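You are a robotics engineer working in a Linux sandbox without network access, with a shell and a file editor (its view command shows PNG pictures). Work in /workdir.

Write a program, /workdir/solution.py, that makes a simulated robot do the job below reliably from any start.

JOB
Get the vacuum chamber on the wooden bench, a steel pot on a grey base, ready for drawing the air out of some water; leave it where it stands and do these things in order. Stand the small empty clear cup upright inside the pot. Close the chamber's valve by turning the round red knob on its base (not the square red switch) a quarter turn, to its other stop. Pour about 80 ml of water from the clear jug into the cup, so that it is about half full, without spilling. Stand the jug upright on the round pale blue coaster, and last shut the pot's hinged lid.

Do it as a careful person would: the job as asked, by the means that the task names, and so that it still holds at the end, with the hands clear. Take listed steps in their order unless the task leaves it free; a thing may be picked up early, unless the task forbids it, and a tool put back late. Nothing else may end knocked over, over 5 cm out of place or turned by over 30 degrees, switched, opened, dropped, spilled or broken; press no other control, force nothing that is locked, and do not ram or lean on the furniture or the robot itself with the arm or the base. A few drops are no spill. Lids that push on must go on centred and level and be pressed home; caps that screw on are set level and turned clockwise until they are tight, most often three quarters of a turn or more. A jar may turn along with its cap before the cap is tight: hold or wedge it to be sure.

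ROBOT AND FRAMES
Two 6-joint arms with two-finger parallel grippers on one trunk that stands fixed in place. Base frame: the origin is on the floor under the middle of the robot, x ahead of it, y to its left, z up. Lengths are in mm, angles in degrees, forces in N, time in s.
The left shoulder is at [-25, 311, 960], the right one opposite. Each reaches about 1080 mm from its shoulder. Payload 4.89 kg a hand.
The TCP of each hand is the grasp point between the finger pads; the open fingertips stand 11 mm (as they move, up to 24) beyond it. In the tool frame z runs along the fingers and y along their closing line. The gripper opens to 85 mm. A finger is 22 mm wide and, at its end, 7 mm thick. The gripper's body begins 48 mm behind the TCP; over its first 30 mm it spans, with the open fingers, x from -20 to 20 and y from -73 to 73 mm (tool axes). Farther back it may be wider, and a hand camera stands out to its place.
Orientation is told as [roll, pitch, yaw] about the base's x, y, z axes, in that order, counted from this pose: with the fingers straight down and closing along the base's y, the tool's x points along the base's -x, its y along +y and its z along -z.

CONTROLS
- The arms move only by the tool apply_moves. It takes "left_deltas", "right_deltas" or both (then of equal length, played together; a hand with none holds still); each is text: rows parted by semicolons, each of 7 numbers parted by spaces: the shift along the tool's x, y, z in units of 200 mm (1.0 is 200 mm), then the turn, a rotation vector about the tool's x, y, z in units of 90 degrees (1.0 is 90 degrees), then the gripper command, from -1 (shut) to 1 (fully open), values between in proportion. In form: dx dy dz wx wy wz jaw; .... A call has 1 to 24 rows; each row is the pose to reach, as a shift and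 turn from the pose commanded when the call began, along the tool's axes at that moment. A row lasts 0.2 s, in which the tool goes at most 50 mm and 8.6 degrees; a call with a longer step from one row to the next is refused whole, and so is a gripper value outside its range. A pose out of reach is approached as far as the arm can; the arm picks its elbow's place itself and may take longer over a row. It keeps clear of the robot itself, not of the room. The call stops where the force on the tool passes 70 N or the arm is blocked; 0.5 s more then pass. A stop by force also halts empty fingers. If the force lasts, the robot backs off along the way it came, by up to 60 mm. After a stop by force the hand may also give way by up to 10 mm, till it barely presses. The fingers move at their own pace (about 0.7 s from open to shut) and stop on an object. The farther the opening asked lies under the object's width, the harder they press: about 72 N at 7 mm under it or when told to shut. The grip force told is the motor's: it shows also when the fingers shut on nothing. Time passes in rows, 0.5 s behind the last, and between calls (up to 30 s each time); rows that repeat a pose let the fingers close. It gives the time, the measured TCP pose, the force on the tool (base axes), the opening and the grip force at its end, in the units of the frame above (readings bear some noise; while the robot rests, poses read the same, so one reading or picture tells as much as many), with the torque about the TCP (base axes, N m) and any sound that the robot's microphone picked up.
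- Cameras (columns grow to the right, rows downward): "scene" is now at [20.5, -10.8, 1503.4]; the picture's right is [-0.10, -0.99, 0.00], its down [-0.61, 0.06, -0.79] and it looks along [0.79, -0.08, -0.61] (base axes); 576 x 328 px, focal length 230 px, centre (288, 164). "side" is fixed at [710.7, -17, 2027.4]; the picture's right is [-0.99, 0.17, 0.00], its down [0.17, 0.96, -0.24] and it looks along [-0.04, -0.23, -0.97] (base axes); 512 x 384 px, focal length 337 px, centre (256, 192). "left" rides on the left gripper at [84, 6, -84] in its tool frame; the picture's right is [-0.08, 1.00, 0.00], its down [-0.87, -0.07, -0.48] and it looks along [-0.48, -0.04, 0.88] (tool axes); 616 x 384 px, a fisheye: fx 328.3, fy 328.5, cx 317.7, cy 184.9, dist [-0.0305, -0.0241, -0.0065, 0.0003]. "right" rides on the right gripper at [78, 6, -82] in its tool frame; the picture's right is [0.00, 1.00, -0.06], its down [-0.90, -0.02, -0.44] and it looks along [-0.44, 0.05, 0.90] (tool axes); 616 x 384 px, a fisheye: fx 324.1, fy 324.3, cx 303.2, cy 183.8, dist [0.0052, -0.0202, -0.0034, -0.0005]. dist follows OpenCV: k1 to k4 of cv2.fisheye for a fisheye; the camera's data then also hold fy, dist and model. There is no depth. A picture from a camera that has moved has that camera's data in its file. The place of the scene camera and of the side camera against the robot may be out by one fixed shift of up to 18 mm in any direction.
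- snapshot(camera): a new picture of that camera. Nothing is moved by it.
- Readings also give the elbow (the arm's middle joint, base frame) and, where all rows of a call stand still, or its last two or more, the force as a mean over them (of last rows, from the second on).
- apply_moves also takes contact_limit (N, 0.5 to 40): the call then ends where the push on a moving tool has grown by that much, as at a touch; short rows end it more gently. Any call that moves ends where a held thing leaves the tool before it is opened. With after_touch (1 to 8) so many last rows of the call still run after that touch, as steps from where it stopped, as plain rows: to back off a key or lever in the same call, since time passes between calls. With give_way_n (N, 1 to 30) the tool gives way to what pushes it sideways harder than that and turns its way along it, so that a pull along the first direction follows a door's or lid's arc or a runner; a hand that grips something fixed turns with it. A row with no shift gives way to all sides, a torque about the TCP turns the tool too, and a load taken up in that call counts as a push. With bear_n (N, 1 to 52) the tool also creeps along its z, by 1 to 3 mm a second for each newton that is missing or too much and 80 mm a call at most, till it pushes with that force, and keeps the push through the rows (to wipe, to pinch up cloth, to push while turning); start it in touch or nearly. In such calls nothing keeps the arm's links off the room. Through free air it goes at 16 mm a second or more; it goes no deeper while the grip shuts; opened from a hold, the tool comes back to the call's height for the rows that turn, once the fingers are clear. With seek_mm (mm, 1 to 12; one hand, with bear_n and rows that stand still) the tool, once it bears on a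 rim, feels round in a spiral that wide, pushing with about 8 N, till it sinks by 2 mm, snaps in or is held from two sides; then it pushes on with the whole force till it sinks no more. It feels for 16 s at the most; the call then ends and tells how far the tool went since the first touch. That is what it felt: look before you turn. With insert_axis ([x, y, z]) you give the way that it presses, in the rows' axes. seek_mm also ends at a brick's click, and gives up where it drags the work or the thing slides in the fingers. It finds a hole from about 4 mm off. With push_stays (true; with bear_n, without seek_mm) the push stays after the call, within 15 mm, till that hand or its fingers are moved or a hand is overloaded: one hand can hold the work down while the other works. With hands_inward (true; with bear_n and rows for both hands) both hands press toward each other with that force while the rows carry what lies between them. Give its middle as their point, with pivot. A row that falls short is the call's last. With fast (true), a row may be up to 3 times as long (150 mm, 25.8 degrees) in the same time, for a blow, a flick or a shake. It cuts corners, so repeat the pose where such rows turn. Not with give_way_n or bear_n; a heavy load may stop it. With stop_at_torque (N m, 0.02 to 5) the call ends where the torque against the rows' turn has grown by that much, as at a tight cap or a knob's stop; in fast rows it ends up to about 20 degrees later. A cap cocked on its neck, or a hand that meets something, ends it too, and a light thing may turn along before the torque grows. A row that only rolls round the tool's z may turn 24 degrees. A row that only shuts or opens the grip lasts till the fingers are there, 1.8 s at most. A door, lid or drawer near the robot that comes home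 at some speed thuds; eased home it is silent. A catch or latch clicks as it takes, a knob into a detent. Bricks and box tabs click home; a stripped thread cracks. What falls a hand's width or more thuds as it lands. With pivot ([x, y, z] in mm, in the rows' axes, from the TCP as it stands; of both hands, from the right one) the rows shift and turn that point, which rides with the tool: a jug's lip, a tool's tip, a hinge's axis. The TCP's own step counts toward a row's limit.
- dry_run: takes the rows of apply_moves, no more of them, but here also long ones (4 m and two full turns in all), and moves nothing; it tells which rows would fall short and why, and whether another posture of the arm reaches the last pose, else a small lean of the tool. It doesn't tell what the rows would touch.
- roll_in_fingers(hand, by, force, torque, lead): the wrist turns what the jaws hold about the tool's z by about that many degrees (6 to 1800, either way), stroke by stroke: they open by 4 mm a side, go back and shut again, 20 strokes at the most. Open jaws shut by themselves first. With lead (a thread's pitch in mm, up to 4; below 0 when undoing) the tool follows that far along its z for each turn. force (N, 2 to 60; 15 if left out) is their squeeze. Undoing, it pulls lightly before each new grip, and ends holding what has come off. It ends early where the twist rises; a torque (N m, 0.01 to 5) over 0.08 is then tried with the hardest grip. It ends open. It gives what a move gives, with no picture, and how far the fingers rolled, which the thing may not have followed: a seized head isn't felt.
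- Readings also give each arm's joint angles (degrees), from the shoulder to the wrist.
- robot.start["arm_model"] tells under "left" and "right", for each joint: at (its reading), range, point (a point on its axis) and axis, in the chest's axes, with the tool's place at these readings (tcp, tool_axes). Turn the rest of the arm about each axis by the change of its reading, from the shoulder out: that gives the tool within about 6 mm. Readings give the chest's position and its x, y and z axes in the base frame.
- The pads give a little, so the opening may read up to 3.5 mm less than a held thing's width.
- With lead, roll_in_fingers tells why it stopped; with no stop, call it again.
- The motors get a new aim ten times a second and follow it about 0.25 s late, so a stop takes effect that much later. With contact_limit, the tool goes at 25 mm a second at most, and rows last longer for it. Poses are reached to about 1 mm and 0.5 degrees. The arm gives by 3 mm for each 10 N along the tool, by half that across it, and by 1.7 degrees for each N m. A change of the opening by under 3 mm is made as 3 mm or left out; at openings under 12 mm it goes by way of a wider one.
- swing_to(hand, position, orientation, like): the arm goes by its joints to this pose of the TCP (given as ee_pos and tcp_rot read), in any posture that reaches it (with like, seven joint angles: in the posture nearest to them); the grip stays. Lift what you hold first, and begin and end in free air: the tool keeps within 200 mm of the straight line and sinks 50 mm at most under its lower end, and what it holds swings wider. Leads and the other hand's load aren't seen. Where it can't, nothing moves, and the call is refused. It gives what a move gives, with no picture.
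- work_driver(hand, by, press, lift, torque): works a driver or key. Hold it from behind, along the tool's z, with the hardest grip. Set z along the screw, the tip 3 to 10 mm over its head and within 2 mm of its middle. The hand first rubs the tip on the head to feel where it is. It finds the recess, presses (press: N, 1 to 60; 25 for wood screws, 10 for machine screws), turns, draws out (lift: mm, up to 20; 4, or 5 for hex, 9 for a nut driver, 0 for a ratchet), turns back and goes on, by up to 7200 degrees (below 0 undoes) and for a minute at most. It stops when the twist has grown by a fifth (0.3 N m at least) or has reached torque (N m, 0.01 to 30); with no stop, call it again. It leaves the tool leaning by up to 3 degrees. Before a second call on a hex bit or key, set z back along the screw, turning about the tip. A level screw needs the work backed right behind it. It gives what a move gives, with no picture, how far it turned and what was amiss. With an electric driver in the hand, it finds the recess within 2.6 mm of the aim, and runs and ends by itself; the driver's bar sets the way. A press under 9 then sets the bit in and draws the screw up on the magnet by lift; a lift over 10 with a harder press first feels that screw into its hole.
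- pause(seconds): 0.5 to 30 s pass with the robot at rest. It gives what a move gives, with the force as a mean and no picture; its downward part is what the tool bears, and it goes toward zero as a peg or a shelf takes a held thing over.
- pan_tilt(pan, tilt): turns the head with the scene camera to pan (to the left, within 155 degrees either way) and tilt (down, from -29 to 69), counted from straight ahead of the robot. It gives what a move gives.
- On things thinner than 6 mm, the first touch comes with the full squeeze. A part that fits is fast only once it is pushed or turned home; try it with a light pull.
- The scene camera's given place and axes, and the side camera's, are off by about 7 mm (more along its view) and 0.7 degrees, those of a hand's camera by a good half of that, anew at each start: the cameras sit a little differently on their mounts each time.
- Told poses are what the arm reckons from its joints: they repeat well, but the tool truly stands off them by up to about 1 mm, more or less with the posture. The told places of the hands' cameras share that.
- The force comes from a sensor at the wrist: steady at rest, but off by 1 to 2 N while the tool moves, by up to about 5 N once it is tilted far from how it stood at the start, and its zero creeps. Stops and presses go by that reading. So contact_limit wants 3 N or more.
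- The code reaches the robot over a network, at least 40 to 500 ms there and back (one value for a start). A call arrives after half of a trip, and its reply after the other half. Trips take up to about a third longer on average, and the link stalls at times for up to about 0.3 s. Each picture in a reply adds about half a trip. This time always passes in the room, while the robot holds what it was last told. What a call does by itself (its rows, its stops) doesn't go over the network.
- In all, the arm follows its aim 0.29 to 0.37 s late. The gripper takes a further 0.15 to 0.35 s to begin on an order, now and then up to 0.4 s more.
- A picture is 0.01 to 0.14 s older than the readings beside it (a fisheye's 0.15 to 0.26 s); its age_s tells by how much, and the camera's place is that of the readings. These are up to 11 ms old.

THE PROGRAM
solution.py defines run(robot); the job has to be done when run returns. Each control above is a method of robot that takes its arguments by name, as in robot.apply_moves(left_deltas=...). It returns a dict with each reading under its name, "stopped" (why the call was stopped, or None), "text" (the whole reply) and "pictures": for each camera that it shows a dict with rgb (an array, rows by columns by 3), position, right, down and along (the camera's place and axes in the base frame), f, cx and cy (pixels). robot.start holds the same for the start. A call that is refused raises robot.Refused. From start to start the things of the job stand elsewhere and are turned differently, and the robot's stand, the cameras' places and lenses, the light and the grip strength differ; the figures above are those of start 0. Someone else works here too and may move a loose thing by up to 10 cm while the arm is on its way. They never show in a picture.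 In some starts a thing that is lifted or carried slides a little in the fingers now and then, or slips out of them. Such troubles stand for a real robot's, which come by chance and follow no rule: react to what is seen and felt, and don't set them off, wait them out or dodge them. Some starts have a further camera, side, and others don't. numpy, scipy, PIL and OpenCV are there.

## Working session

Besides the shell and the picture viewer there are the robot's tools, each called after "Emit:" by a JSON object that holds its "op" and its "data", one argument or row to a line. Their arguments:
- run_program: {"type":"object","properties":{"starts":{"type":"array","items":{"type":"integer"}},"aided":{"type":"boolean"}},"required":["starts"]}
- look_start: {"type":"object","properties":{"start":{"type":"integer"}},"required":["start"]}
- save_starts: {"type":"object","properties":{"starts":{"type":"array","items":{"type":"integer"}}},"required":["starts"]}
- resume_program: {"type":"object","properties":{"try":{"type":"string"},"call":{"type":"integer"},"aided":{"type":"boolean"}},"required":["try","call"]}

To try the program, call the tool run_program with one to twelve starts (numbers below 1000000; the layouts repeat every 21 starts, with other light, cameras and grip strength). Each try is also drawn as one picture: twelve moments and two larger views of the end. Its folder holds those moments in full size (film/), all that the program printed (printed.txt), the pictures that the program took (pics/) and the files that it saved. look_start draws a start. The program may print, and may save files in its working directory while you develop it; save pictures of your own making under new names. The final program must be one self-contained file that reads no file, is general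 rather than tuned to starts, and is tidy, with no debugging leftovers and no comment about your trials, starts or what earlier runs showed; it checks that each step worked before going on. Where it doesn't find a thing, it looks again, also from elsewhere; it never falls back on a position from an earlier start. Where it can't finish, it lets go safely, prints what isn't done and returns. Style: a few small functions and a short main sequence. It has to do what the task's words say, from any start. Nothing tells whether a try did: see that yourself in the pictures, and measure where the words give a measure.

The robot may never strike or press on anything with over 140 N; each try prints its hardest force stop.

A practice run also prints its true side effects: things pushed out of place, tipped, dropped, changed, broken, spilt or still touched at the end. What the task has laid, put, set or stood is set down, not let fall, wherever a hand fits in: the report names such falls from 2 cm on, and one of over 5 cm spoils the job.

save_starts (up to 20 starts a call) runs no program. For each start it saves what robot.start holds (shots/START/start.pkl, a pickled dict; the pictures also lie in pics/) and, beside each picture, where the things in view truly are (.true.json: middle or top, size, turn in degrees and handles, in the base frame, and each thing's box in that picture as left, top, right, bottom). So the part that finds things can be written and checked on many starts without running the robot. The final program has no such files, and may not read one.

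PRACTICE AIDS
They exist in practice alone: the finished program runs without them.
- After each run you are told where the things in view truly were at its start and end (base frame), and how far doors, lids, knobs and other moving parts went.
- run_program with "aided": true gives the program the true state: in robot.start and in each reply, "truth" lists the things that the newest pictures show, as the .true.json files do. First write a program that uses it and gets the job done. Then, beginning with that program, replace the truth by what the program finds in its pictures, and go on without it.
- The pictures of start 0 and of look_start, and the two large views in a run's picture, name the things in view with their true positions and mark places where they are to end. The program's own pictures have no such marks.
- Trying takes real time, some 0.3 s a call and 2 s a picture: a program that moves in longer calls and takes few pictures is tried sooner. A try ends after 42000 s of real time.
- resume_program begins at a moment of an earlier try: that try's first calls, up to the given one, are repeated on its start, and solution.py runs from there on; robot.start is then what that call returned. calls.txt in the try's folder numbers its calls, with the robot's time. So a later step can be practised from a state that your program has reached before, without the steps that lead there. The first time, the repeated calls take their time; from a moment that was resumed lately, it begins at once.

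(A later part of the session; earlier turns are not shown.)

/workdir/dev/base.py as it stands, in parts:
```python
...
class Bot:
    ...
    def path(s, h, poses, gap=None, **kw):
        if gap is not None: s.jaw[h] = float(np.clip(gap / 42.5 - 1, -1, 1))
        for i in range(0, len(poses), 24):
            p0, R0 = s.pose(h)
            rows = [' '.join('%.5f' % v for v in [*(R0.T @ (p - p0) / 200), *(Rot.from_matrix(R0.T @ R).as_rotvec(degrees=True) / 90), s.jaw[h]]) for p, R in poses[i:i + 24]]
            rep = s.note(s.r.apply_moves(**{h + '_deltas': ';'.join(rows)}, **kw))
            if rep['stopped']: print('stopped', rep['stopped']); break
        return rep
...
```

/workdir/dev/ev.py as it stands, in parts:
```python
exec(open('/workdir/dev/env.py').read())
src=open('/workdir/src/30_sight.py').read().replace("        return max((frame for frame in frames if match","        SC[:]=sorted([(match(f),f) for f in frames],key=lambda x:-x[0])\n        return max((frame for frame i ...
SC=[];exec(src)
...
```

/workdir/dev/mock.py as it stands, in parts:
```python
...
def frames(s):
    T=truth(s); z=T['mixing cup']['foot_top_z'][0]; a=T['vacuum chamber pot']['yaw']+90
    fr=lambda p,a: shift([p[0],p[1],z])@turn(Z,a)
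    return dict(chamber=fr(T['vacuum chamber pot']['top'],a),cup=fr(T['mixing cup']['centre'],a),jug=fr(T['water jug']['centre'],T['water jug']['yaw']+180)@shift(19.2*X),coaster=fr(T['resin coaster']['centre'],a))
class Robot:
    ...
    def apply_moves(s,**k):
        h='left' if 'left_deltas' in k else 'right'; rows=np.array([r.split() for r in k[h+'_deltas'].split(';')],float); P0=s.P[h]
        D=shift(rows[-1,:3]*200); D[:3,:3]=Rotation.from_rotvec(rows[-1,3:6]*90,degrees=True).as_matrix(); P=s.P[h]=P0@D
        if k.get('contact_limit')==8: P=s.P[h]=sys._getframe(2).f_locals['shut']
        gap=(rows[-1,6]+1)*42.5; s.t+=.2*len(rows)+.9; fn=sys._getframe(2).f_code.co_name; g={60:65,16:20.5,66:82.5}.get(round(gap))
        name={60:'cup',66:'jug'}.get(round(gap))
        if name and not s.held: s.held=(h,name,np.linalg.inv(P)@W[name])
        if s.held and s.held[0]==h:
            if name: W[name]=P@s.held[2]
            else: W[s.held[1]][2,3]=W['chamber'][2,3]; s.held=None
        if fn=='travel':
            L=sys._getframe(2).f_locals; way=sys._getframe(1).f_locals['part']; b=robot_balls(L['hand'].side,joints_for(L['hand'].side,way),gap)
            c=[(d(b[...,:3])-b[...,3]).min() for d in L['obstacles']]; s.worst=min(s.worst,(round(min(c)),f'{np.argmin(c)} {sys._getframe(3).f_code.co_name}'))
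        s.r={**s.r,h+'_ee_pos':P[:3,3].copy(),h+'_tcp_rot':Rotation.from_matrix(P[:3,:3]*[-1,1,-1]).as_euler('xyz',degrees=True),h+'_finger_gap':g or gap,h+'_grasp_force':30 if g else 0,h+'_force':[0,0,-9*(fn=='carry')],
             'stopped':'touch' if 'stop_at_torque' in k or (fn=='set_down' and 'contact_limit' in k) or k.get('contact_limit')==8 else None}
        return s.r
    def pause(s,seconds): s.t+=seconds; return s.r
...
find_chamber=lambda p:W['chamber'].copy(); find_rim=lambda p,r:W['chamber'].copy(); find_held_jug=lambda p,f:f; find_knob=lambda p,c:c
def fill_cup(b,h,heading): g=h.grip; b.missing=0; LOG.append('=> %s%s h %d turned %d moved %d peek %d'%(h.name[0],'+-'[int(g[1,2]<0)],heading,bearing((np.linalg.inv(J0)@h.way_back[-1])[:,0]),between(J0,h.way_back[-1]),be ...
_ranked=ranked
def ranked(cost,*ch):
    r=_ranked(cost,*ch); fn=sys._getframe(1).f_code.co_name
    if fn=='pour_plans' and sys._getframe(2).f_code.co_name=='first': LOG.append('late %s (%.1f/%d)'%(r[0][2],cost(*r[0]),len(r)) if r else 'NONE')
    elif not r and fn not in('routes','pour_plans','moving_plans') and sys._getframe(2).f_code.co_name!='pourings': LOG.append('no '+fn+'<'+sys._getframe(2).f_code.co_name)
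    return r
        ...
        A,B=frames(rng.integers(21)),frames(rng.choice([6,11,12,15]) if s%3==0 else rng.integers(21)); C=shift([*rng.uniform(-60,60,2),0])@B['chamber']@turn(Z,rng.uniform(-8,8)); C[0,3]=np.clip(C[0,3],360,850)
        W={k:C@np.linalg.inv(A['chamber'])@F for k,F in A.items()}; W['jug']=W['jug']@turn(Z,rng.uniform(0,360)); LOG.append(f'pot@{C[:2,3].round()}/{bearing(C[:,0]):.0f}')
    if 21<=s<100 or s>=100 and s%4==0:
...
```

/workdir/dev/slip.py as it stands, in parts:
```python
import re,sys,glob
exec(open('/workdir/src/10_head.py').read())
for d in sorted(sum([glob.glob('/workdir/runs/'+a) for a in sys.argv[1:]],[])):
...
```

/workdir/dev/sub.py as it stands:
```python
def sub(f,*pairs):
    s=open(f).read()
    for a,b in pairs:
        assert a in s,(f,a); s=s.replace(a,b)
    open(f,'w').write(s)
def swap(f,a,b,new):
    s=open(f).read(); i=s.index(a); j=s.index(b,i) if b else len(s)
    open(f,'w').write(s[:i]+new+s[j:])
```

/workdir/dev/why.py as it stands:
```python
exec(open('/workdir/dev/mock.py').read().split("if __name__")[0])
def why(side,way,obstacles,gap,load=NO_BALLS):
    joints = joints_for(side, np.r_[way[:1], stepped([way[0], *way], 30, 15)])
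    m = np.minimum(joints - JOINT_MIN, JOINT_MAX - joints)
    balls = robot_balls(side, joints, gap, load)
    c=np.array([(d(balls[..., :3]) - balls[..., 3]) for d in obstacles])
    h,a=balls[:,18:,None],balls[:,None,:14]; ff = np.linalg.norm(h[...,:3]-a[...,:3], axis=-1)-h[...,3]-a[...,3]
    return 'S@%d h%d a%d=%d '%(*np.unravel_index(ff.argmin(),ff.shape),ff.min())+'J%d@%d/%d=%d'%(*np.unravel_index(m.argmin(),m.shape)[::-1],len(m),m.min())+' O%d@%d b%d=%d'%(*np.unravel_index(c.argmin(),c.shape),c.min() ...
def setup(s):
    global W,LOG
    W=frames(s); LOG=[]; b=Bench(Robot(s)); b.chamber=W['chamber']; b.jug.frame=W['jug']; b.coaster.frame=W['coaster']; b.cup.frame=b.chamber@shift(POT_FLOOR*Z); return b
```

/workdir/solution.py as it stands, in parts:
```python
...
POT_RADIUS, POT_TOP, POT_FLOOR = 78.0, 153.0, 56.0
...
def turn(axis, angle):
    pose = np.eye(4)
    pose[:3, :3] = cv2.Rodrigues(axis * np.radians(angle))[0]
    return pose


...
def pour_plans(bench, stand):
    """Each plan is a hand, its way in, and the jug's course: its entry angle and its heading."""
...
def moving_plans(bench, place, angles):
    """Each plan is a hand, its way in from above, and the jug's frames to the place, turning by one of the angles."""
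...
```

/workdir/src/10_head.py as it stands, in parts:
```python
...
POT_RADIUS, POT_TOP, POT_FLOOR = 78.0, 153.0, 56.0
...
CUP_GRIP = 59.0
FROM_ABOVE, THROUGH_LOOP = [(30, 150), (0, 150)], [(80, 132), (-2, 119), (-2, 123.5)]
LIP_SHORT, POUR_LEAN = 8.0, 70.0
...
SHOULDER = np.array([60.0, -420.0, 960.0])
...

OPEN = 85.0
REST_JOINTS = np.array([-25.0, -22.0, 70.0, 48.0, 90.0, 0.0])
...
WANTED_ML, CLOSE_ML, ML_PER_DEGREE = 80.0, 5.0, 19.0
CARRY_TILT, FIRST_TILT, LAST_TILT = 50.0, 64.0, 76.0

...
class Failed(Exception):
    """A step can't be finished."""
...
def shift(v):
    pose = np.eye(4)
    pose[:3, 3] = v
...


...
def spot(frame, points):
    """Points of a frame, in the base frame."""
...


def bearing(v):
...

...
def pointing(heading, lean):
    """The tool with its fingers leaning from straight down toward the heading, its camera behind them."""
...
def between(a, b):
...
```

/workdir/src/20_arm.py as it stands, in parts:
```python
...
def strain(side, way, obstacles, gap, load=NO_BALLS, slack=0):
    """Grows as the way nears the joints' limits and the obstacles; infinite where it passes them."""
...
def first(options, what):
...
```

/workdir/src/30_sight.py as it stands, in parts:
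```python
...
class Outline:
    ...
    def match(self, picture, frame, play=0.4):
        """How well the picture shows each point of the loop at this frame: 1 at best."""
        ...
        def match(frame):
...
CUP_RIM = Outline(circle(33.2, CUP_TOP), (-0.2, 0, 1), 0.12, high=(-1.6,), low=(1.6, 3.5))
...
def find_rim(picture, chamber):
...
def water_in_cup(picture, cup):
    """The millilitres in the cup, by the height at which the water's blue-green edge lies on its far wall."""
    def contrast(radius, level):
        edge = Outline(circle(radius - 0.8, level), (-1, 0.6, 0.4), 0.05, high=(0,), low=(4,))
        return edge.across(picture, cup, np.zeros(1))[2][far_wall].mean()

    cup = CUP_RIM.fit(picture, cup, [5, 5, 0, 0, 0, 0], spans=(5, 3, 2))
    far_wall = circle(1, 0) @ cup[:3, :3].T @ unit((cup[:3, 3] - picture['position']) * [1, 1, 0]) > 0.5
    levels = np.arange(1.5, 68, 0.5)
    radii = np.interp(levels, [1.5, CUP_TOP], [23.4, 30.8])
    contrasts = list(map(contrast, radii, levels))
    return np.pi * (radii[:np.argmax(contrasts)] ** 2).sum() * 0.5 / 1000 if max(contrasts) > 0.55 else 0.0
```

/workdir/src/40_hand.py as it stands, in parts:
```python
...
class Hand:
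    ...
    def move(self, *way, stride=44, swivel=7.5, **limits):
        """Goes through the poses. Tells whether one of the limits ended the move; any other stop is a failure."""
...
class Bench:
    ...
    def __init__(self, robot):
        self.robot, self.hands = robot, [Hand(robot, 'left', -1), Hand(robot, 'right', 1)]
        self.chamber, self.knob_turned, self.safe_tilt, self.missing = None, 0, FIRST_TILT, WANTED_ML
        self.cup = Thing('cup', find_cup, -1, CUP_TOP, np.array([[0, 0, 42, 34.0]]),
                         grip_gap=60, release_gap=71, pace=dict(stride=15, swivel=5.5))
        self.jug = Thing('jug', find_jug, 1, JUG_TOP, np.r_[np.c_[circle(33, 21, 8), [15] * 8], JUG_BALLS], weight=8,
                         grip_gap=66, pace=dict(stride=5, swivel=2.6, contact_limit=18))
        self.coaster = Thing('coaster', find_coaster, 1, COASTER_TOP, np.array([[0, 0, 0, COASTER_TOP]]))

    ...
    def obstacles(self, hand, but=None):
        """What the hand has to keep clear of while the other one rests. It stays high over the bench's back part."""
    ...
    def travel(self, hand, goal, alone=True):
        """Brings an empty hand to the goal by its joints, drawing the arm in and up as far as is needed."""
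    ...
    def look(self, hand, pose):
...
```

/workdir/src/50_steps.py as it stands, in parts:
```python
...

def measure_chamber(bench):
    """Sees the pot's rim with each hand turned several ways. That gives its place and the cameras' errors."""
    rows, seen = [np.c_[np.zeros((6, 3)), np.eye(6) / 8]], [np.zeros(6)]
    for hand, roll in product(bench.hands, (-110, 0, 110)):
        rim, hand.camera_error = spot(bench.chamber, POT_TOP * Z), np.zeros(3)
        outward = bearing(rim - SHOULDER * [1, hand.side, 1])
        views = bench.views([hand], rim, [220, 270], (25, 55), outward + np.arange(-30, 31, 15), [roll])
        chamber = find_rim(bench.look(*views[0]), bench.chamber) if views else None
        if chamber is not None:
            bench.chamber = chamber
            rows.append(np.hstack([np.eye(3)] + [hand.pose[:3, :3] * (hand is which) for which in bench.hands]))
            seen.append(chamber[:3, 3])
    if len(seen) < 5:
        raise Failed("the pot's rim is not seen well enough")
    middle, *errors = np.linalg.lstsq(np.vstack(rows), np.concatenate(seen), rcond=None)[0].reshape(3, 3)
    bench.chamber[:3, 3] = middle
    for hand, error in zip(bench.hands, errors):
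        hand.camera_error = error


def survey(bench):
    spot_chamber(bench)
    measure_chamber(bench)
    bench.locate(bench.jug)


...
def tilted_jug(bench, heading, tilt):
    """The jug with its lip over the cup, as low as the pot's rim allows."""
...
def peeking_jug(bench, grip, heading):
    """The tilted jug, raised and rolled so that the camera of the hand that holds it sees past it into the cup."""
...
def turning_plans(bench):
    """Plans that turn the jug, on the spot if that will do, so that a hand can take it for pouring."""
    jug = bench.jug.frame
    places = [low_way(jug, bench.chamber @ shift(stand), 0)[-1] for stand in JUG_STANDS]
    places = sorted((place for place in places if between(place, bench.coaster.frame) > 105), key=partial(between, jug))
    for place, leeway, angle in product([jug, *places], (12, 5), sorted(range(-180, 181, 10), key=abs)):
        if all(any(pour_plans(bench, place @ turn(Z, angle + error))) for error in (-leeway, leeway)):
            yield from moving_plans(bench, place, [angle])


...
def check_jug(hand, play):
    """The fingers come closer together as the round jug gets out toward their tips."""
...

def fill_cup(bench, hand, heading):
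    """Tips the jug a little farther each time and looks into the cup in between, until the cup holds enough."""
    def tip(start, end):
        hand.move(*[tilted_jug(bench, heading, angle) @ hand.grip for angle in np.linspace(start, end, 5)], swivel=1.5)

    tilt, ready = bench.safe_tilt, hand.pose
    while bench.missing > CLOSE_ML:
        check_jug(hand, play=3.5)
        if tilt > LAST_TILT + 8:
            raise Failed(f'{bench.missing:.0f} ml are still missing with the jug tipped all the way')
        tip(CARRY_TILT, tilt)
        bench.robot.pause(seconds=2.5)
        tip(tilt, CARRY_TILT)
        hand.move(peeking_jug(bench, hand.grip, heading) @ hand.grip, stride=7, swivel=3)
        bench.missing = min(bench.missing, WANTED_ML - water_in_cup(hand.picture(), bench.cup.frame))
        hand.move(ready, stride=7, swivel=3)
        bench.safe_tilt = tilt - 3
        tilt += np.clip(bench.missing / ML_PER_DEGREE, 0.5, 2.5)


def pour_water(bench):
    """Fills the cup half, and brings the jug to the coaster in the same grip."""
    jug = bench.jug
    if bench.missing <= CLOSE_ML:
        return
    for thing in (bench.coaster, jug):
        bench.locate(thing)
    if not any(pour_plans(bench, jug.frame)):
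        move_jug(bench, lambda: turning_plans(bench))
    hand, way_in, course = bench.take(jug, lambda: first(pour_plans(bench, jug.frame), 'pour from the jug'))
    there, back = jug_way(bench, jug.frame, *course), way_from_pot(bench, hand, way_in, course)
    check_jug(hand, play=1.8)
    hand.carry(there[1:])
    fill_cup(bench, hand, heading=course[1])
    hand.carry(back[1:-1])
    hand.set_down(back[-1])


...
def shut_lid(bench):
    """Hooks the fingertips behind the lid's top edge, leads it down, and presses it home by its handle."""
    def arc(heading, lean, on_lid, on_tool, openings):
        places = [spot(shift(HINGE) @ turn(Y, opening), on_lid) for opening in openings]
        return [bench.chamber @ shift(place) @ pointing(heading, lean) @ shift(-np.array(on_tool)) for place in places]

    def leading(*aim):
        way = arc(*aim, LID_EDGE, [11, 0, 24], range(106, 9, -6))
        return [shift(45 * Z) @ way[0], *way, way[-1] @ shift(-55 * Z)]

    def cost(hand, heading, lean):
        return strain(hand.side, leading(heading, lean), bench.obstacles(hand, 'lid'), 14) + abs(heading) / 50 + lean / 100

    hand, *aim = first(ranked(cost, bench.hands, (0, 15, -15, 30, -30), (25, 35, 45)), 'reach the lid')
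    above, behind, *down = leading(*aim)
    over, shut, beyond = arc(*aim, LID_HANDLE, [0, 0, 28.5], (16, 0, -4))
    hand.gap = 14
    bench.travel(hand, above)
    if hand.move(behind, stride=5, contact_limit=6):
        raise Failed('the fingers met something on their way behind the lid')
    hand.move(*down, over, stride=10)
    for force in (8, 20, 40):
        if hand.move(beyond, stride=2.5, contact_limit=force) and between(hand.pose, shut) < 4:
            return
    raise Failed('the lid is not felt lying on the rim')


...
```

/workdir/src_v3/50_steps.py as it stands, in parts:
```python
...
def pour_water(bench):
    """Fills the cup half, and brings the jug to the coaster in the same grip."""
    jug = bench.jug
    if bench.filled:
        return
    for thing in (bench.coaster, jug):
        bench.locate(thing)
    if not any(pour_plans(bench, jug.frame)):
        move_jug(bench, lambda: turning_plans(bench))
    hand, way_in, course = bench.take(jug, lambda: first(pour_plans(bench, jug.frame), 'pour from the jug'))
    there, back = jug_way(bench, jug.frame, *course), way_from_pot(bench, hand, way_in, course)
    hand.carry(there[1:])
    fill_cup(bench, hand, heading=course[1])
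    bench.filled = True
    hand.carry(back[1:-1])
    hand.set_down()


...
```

View /workdir/pics/w.png

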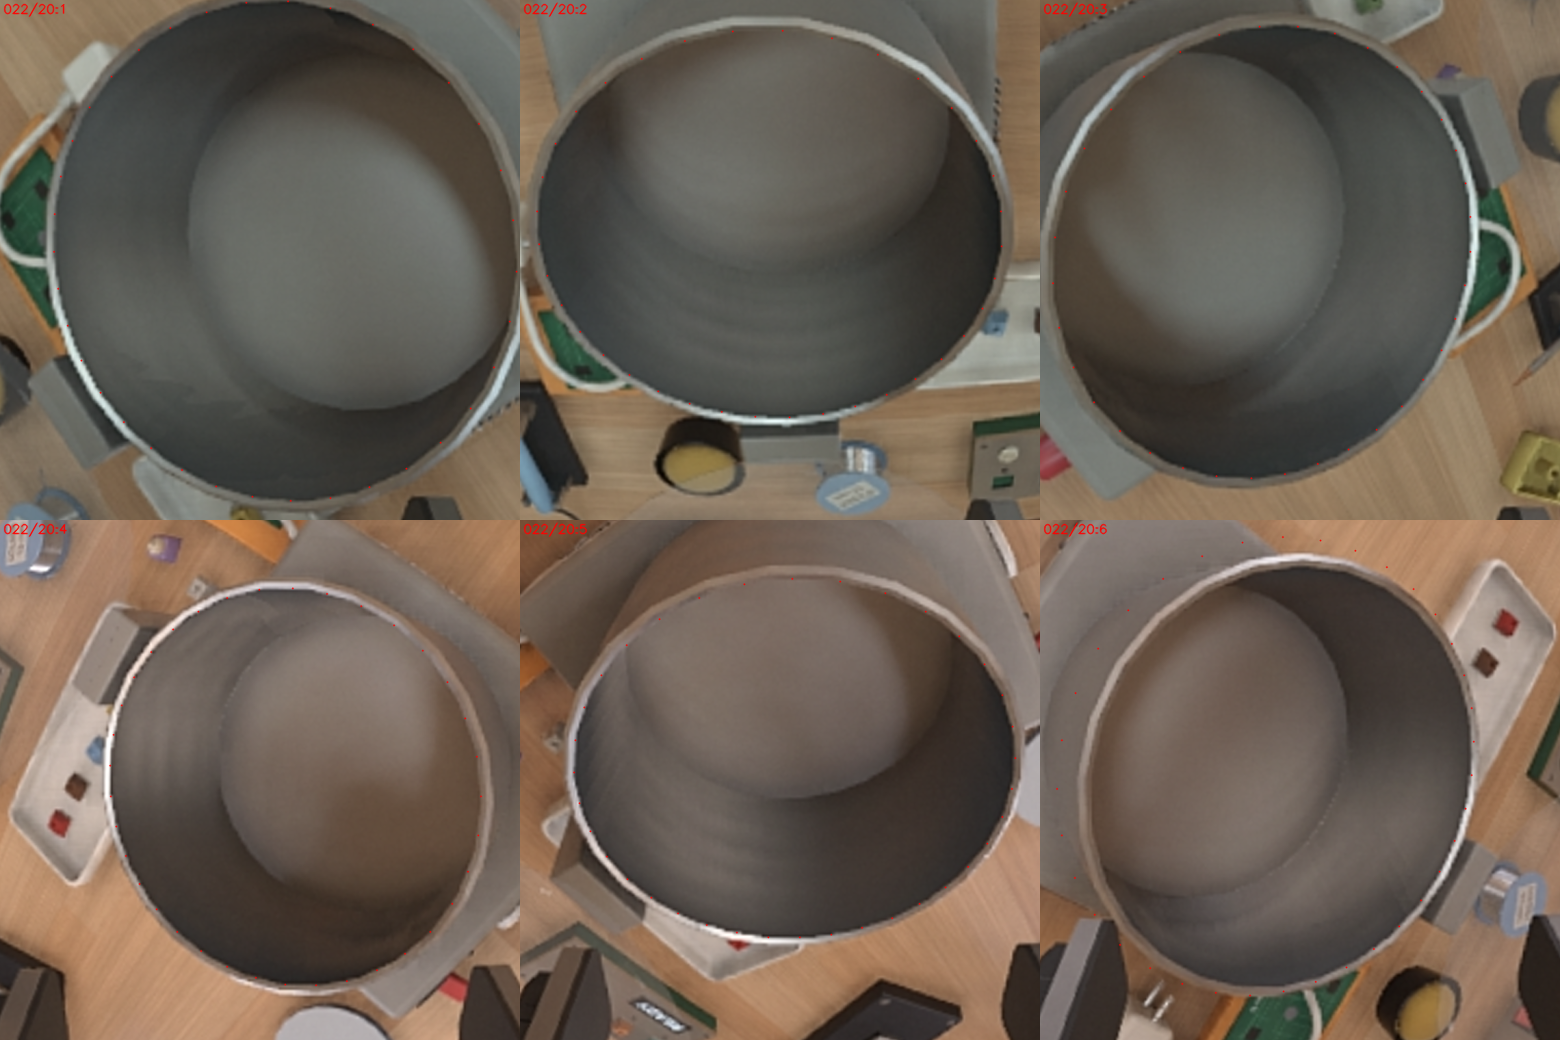

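```bash
cd /workdir && cat dev/why.py && python3 - <<'EOF'
import sys; sys.path.insert(0,'dev')
from sub import *
swap('src/50_steps.py','def measure_chamber','def survey','''def touch_rim(bench):
    """The height of the bench, by a light touch on the pot's rim."""
    def pose(heading, height):
        return bench.chamber @ shift([-POT_RADIUS, 0, POT_TOP + FINGERTIPS + height]) @ pointing(heading, 0)

    def cost(hand, heading):
        return strain(hand.side, [pose(heading, 70), pose(heading, 0)], bench.obstacles(hand), NARROW)

    hand, heading = first(ranked(cost, bench.hands, (0, 15, -15)), "touch the pot's rim")
    hand.gap = NARROW
    bench.travel(hand, pose(heading, 70))
    hand.move(pose(heading, 16), stride=12)
    if not hand.move(pose(heading, -14), stride=1.2, contact_limit=4):
        raise Failed("the pot's rim is not felt")
    height = hand.pose[2, 3] - FINGERTIPS - POT_TOP
    hand.move(pose(heading, 70), stride=20)
    return height


def measure_chamber(bench):
    """Sees the pot's rim with each hand turned several ways, and touches it. That gives its place and how far each
    hand's camera sits from where it is told to be."""
    def solve():
        middle, *errors = np.linalg.lstsq(np.vstack(rows), np.concatenate(seen), rcond=None)[0].reshape(3, 3)
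        bench.chamber = shift(middle - bench.chamber[:3, 3]) @ bench.chamber
        bench.hands[0].camera_error, bench.hands[1].camera_error = errors

    rows, seen = [np.eye(9)[3:] / 10], [np.zeros(6)]
    for hand, roll in product(bench.hands, (-110, 0, 110)):
        rim, hand.camera_error = spot(bench.chamber, POT_TOP * Z), np.zeros(3)
        outward = bearing(rim - SHOULDER * [1, hand.side, 1])
        views = bench.views([hand], rim, [220, 270], (25, 55), outward + np.arange(-30, 31, 15), [roll])
        chamber = find_rim(bench.look(*views[0]), bench.chamber) if views else None
        if chamber is not None:
            bench.chamber = chamber
            rows.append(np.hstack([np.eye(3)] + [hand.pose[:3, :3] * (hand is which) for which in bench.hands]))
            seen.append(chamber[:3, 3])
    if len(seen) < 5:
        raise Failed("the pot's rim is not seen well enough")
    solve()
    rows.append(5 * np.eye(9)[2])
    seen.append([5 * touch_rim(bench)])
    solve()


''')
swap('src/50_steps.py','def fill_cup','def pour_water','''def fill_cup(bench, hand, heading):
    """Tips the jug a little farther each time and looks into the cup in between, until the cup holds enough."""
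    def missing():
        hand.move(peeking_jug(bench, hand.grip, heading) @ hand.grip, stride=7, swivel=3)
        picture = hand.picture()
        hand.move(tilted_jug(bench, heading, CARRY_TILT) @ hand.grip, stride=7, swivel=3)
        return WANTED_ML - water_in_cup(picture, bench.cup.frame)

    def tip(start, end):
        hand.move(*[tilted_jug(bench, heading, angle) @ hand.grip for angle in np.linspace(start, end, 5)], swivel=1.5)

    tilt = bench.dry_tilt
    while (lack := missing()) > CLOSE_ML:
        check_jug(hand, play=3.5)
        tilt += np.clip(lack / ML_PER_DEGREE, 0.5, 2.5)
        if tilt > LAST_TILT + 8:
            raise Failed(f'{lack:.0f} ml are still missing with the jug tipped all the way')
        bench.dry_tilt = tilt - 4
        tip(CARRY_TILT, tilt)
        bench.robot.pause(seconds=2.5)
        tip(tilt, CARRY_TILT)
    bench.filled = True


''')
sub('src/50_steps.py',("    if bench.missing <= CLOSE_ML:\n","    if bench.filled:\n"),("for error in (-leeway, leeway)","for error in (0, -leeway, leeway)"),
 ("and between(hand.pose, shut) < 4","and (hand.pose - shut)[2, 3] < 4"),("'lid'), 14)","'lid'), NARROW)"),("hand.gap = 14","hand.gap = NARROW"),("[11, 0, 24]","[11, 0, FINGERTIPS]"))
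sub('src/40_hand.py',("self.safe_tilt, self.missing = None, 0, FIRST_TILT, WANTED_ML","self.dry_tilt, self.filled = None, 0, DRY_TILT, False"))
sub('src/10_head.py',("CARRY_TILT, FIRST_TILT, LAST_TILT = 50.0, 64.0, 76.0","CARRY_TILT, DRY_TILT, LAST_TILT = 50.0, 61.0, 76.0"),("OPEN = 85.0","OPEN, NARROW, FINGERTIPS = 85.0, 14.0, 24.0"),("(80, 132), (-2, 119), (-2, 123.5)","(80, 130), (-2, 118), (-2, 123)"))
sub('src/30_sight.py',("""spans=(5, 3, 2))
    far_wall""","""spans=(5, 3, 2))
    if CUP_RIM.match(picture, cup).mean() < 0.5:
        raise Failed('the cup is not seen under the jug')
    far_wall"""))
sub('dev/mock.py',("b.missing=0;","b.filled=True;"),("_ranked=ranked","_touch=touch_rim\ndef touch_rim(b): _touch(b); return W['chamber'][2,3]\n_ranked=ranked"),("or k.get('contact_limit')==8 else","or k.get('contact_limit') in(4,8) else"),
 ("LOG.append(f'pot@{C[:2,3].round()}/{bearing(C[:,0]):.0f}')","LOG.append(f'pot@{C[:2,3].round()}/{bearing(C[:,0]):.0f} cup{W[\"cup\"][:2,3].round()} jug{W[\"jug\"][:2,3].round()}/{bearing(W[\"jug\"][:,0]):.0f}')"))
EOF
(timeout 500 python3 dev/mock.py "[116,135,141,143]" & timeout 500 python3 dev/mock.py "[124,138,150,155,6]"; wait) | cut -c1-260; cd dev; python3 - <<'EOF'
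from env import *
for s in range(21):
    W=frames(s); I=np.linalg.inv(W['chamber']); print(s,W['chamber'][:2,3].round(),round(bearing(W['chamber'][:,0])),*[(I@W[n])[:2,3].round().astype(int) for n in('cup','jug','coaster')],end=' | ')
EOF
```

```text
exec(open('/workdir/dev/mock.py').read().split("if __name__")[0])
def why(side,way,obstacles,gap,load=NO_BALLS):
    joints = joints_for(side, np.r_[way[:1], stepped([way[0], *way], 30, 15)])
    m = np.minimum(joints - JOINT_MIN, JOINT_MAX - joints)
    balls = robot_balls(side, joints, gap, load)
    c=np.array([(d(balls[..., :3]) - balls[..., 3]) for d in obstacles])
    h,a=balls[:,18:,None],balls[:,None,:14]; ff = np.linalg.norm(h[...,:3]-a[...,:3], axis=-1)-h[...,3]-a[...,3]
    return 'S@%d h%d a%d=%d '%(*np.unravel_index(ff.argmin(),ff.shape),ff.min())+'J%d@%d/%d=%d'%(*np.unravel_index(m.argmin(),m.shape)[::-1],len(m),m.min())+' O%d@%d b%d=%d'%(*np.unravel_index(c.argmin(),c.shape),c.min())+' jump %d'%np.abs(np.diff(joints,axis=0)).max()
def setup(s):
    global W,LOG
    W=frames(s); LOG=[]; b=Bench(Robot(s)); b.chamber=W['chamber']; b.jug.frame=W['jug']; b.coaster.frame=W['coaster']; b.cup.frame=b.chamber@shift(POT_FLOOR*Z); return b
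124 t 379 cpu 36 (32, '12 look') pot@[631. 119.]/5 cup[ 553. -313.] jug[527. 497.]/-63 coaster@[-67. 231.] late 0 (3.1/18) => l- h 60 turned 60 moved 0 peek 70 All done.
116 t 392 cpu 37 (26, '6 look') pot@[564. 108.]/9 cup[ 516. -271.] jug[505. 565.]/-128 cup@[-120. -290.] late 0.5 (3.3/23) => l- h 30 turned 150 moved 0 peek 70 All done.
138 t 103 cpu 9 (46, '6 look') pot@[842. 156.]/50 cup[1092. -213.] jug[475. 471.]/-115 no plan_cup<<lambda> stand_cup: no way to bring the cup into the pot Not done: stand cup, close valve, pour water, stand jug, shut lid
135 t 98 cpu 9 (63, '10 look') pot@[782. 197.]/51 cup[1076.  -17.] jug[471. 379.]/-130 no plan_cup<<lambda> stand_cup: no way to bring the cup into the pot Not done: stand cup, close valve, pour water, stand jug, shut lid
150 t 93 cpu 9 (54, '10 look') pot@[771. 453.]/49 cup[1059.  232.] jug[465. 643.]/35 no views<measure_chamber no plan_cup<<lambda> stand_cup: no way to bring the cup into the pot Not done: stand cup, close valve, pour water, stand jug, shut lid
141 t 102 cpu 10 (26, '6 look') pot@[850.  89.]/38 cup[1111. -277.] jug[659. 366.]/129 no plan_cup<<lambda> stand_cup: no way to bring the cup into the pot Not done: stand cup, close valve, pour water, stand jug, shut lid
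155 t 102 cpu 10 (52, '8 look') pot@[759. 402.]/54 cup[1151.  170.] jug[448. 533.]/105 no plan_cup<<lambda> stand_cup: no way to bring the cup into the pot Not done: stand cup, close valve, pour water, stand jug, shut lid
6 t 395 cpu 33 (23, '6 look') no views<sight late 0 (3.0/14) => l- h 40 turned 99 moved 0 peek 68 All done.
143 t 188 cpu 92 (34, '6 look') pot@[484.  17.]/8 cup[ 535. -262.] jug[449. 410.]/178 pour_water: no way to move the jug Not done: pour water, stand jug, shut lid
0 [ 780. -223.] -1 [ -54 -453] [-11 358] [-101  172] | 1 [ 743. -194.] 2 [ -66 -148] [-59 491] [-102  223] | 2 [740.  16.] 2 [  40 -454] [-75 329] [-23 173] | 3 [519.  53.] 2 [-112 -335] [-71 415] [-73 266] | 4 [531. -77.] -3 [-108 -366] [ 15 461] [-21 235] | 5 [513. -72.] -5 [ -52 -237] [-17 190] [-107  380] | 6 [719. 419.] 52 [-116 -331] [-40 306] [-96 172] | 7 [757. -83.] 3 [  54 -327] [ 21 425] [-110  235] | 8 [427.  16.] 6 [ -19 -449] [ 20 336] [-82 200] | 9 [695.  57.] 2 [-127 -344] [-14 319] [-101  194] | 10 [526.  71.] 2 [  20 -363] [-55 356] [-44 181] | 11 [830. 121.] 40 [ -92 -389] [-89 443] [-88 184] | 12 [808. 149.] 43 [ -12 -253] [-63 442] [-42 209] | 13 [584. -92.] -2 [-123 -429] [  5 484] [-100  225] | 14 [373.   2.] 2 [ 100 -436] [ 27 400] [-109  235] | 15 [503. 424.] 39 [   5 -297] [-91 480] [-52 206] | 16 [597.  63.] 1 [ -89 -440] [-113  359] [-107  181] | 17 [384.  30.] 2 [-102 -414] [-63 441] [-100  214] | 18 [762.  60.] -1 [-116 -424] [-71 386] [-108  163] | 19 [792. -19.] 2 [   9 -283] [ 23 394] [-106  236] | 20 [541.  17.] 0 [ -15 -313] [-41 447] [-107  179] | 
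```

```bash
cd /workdir && cat src/*.py dev/log.py > solution.py && cat > dev/y1.py <<'EOF'
exec(open('/workdir/dev/why.py').read())
import collections
s=int(sys.argv[1]); b=setup(s%21); rng=np.random.default_rng(s)
if s>=100:
    A,B=frames(rng.integers(21)),frames(rng.choice([6,11,12,15]) if s%3==0 else rng.integers(21)); C=shift([*rng.uniform(-60,60,2),0])@B['chamber']@turn(Z,rng.uniform(-8,8)); C[0,3]=np.clip(C[0,3],360,850)
    W={k:C@np.linalg.inv(A['chamber'])@F for k,F in A.items()}; W['jug']=W['jug']@turn(Z,rng.uniform(0,360))
    b.chamber=W['chamber']; b.jug.frame=W['jug']; b.coaster.frame=W['coaster']; b.cup.frame=b.chamber@shift(POT_FLOOR*Z)
print({a:len(list(pour_plans(b,b.jug.frame@turn(Z,a)))) for a in range(-180,180,10)})
print({a:len(list(moving_plans(b,b.jug.frame,[a]))) for a in range(-180,181,20)})
EOF
timeout 300 python3 dev/y1.py 143
```

```text
{-180: 0, -170: 7, -160: 15, -150: 14, -140: 3, -130: 0, -120: 0, -110: 0, -100: 0, -90: 0, -80: 0, -70: 0, -60: 0, -50: 0, -40: 0, -30: 0, -20: 0, -10: 0, 0: 0, 10: 0, 20: 0, 30: 0, 40: 0, 50: 0, 60: 0, 70: 0, 80: 0, 90: 0, 100: 0, 110: 0, 120: 0, 130: 0, 140: 5, 150: 0, 160: 0, 170: 0}
{-180: 0, -160: 0, -140: 0, -120: 0, -100: 0, -80: 0, -60: 0, -40: 0, -20: 0, 0: 0, 20: 0, 40: 0, 60: 0, 80: 0, 100: 0, 120: 0, 140: 0, 160: 0, 180: 0}
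```

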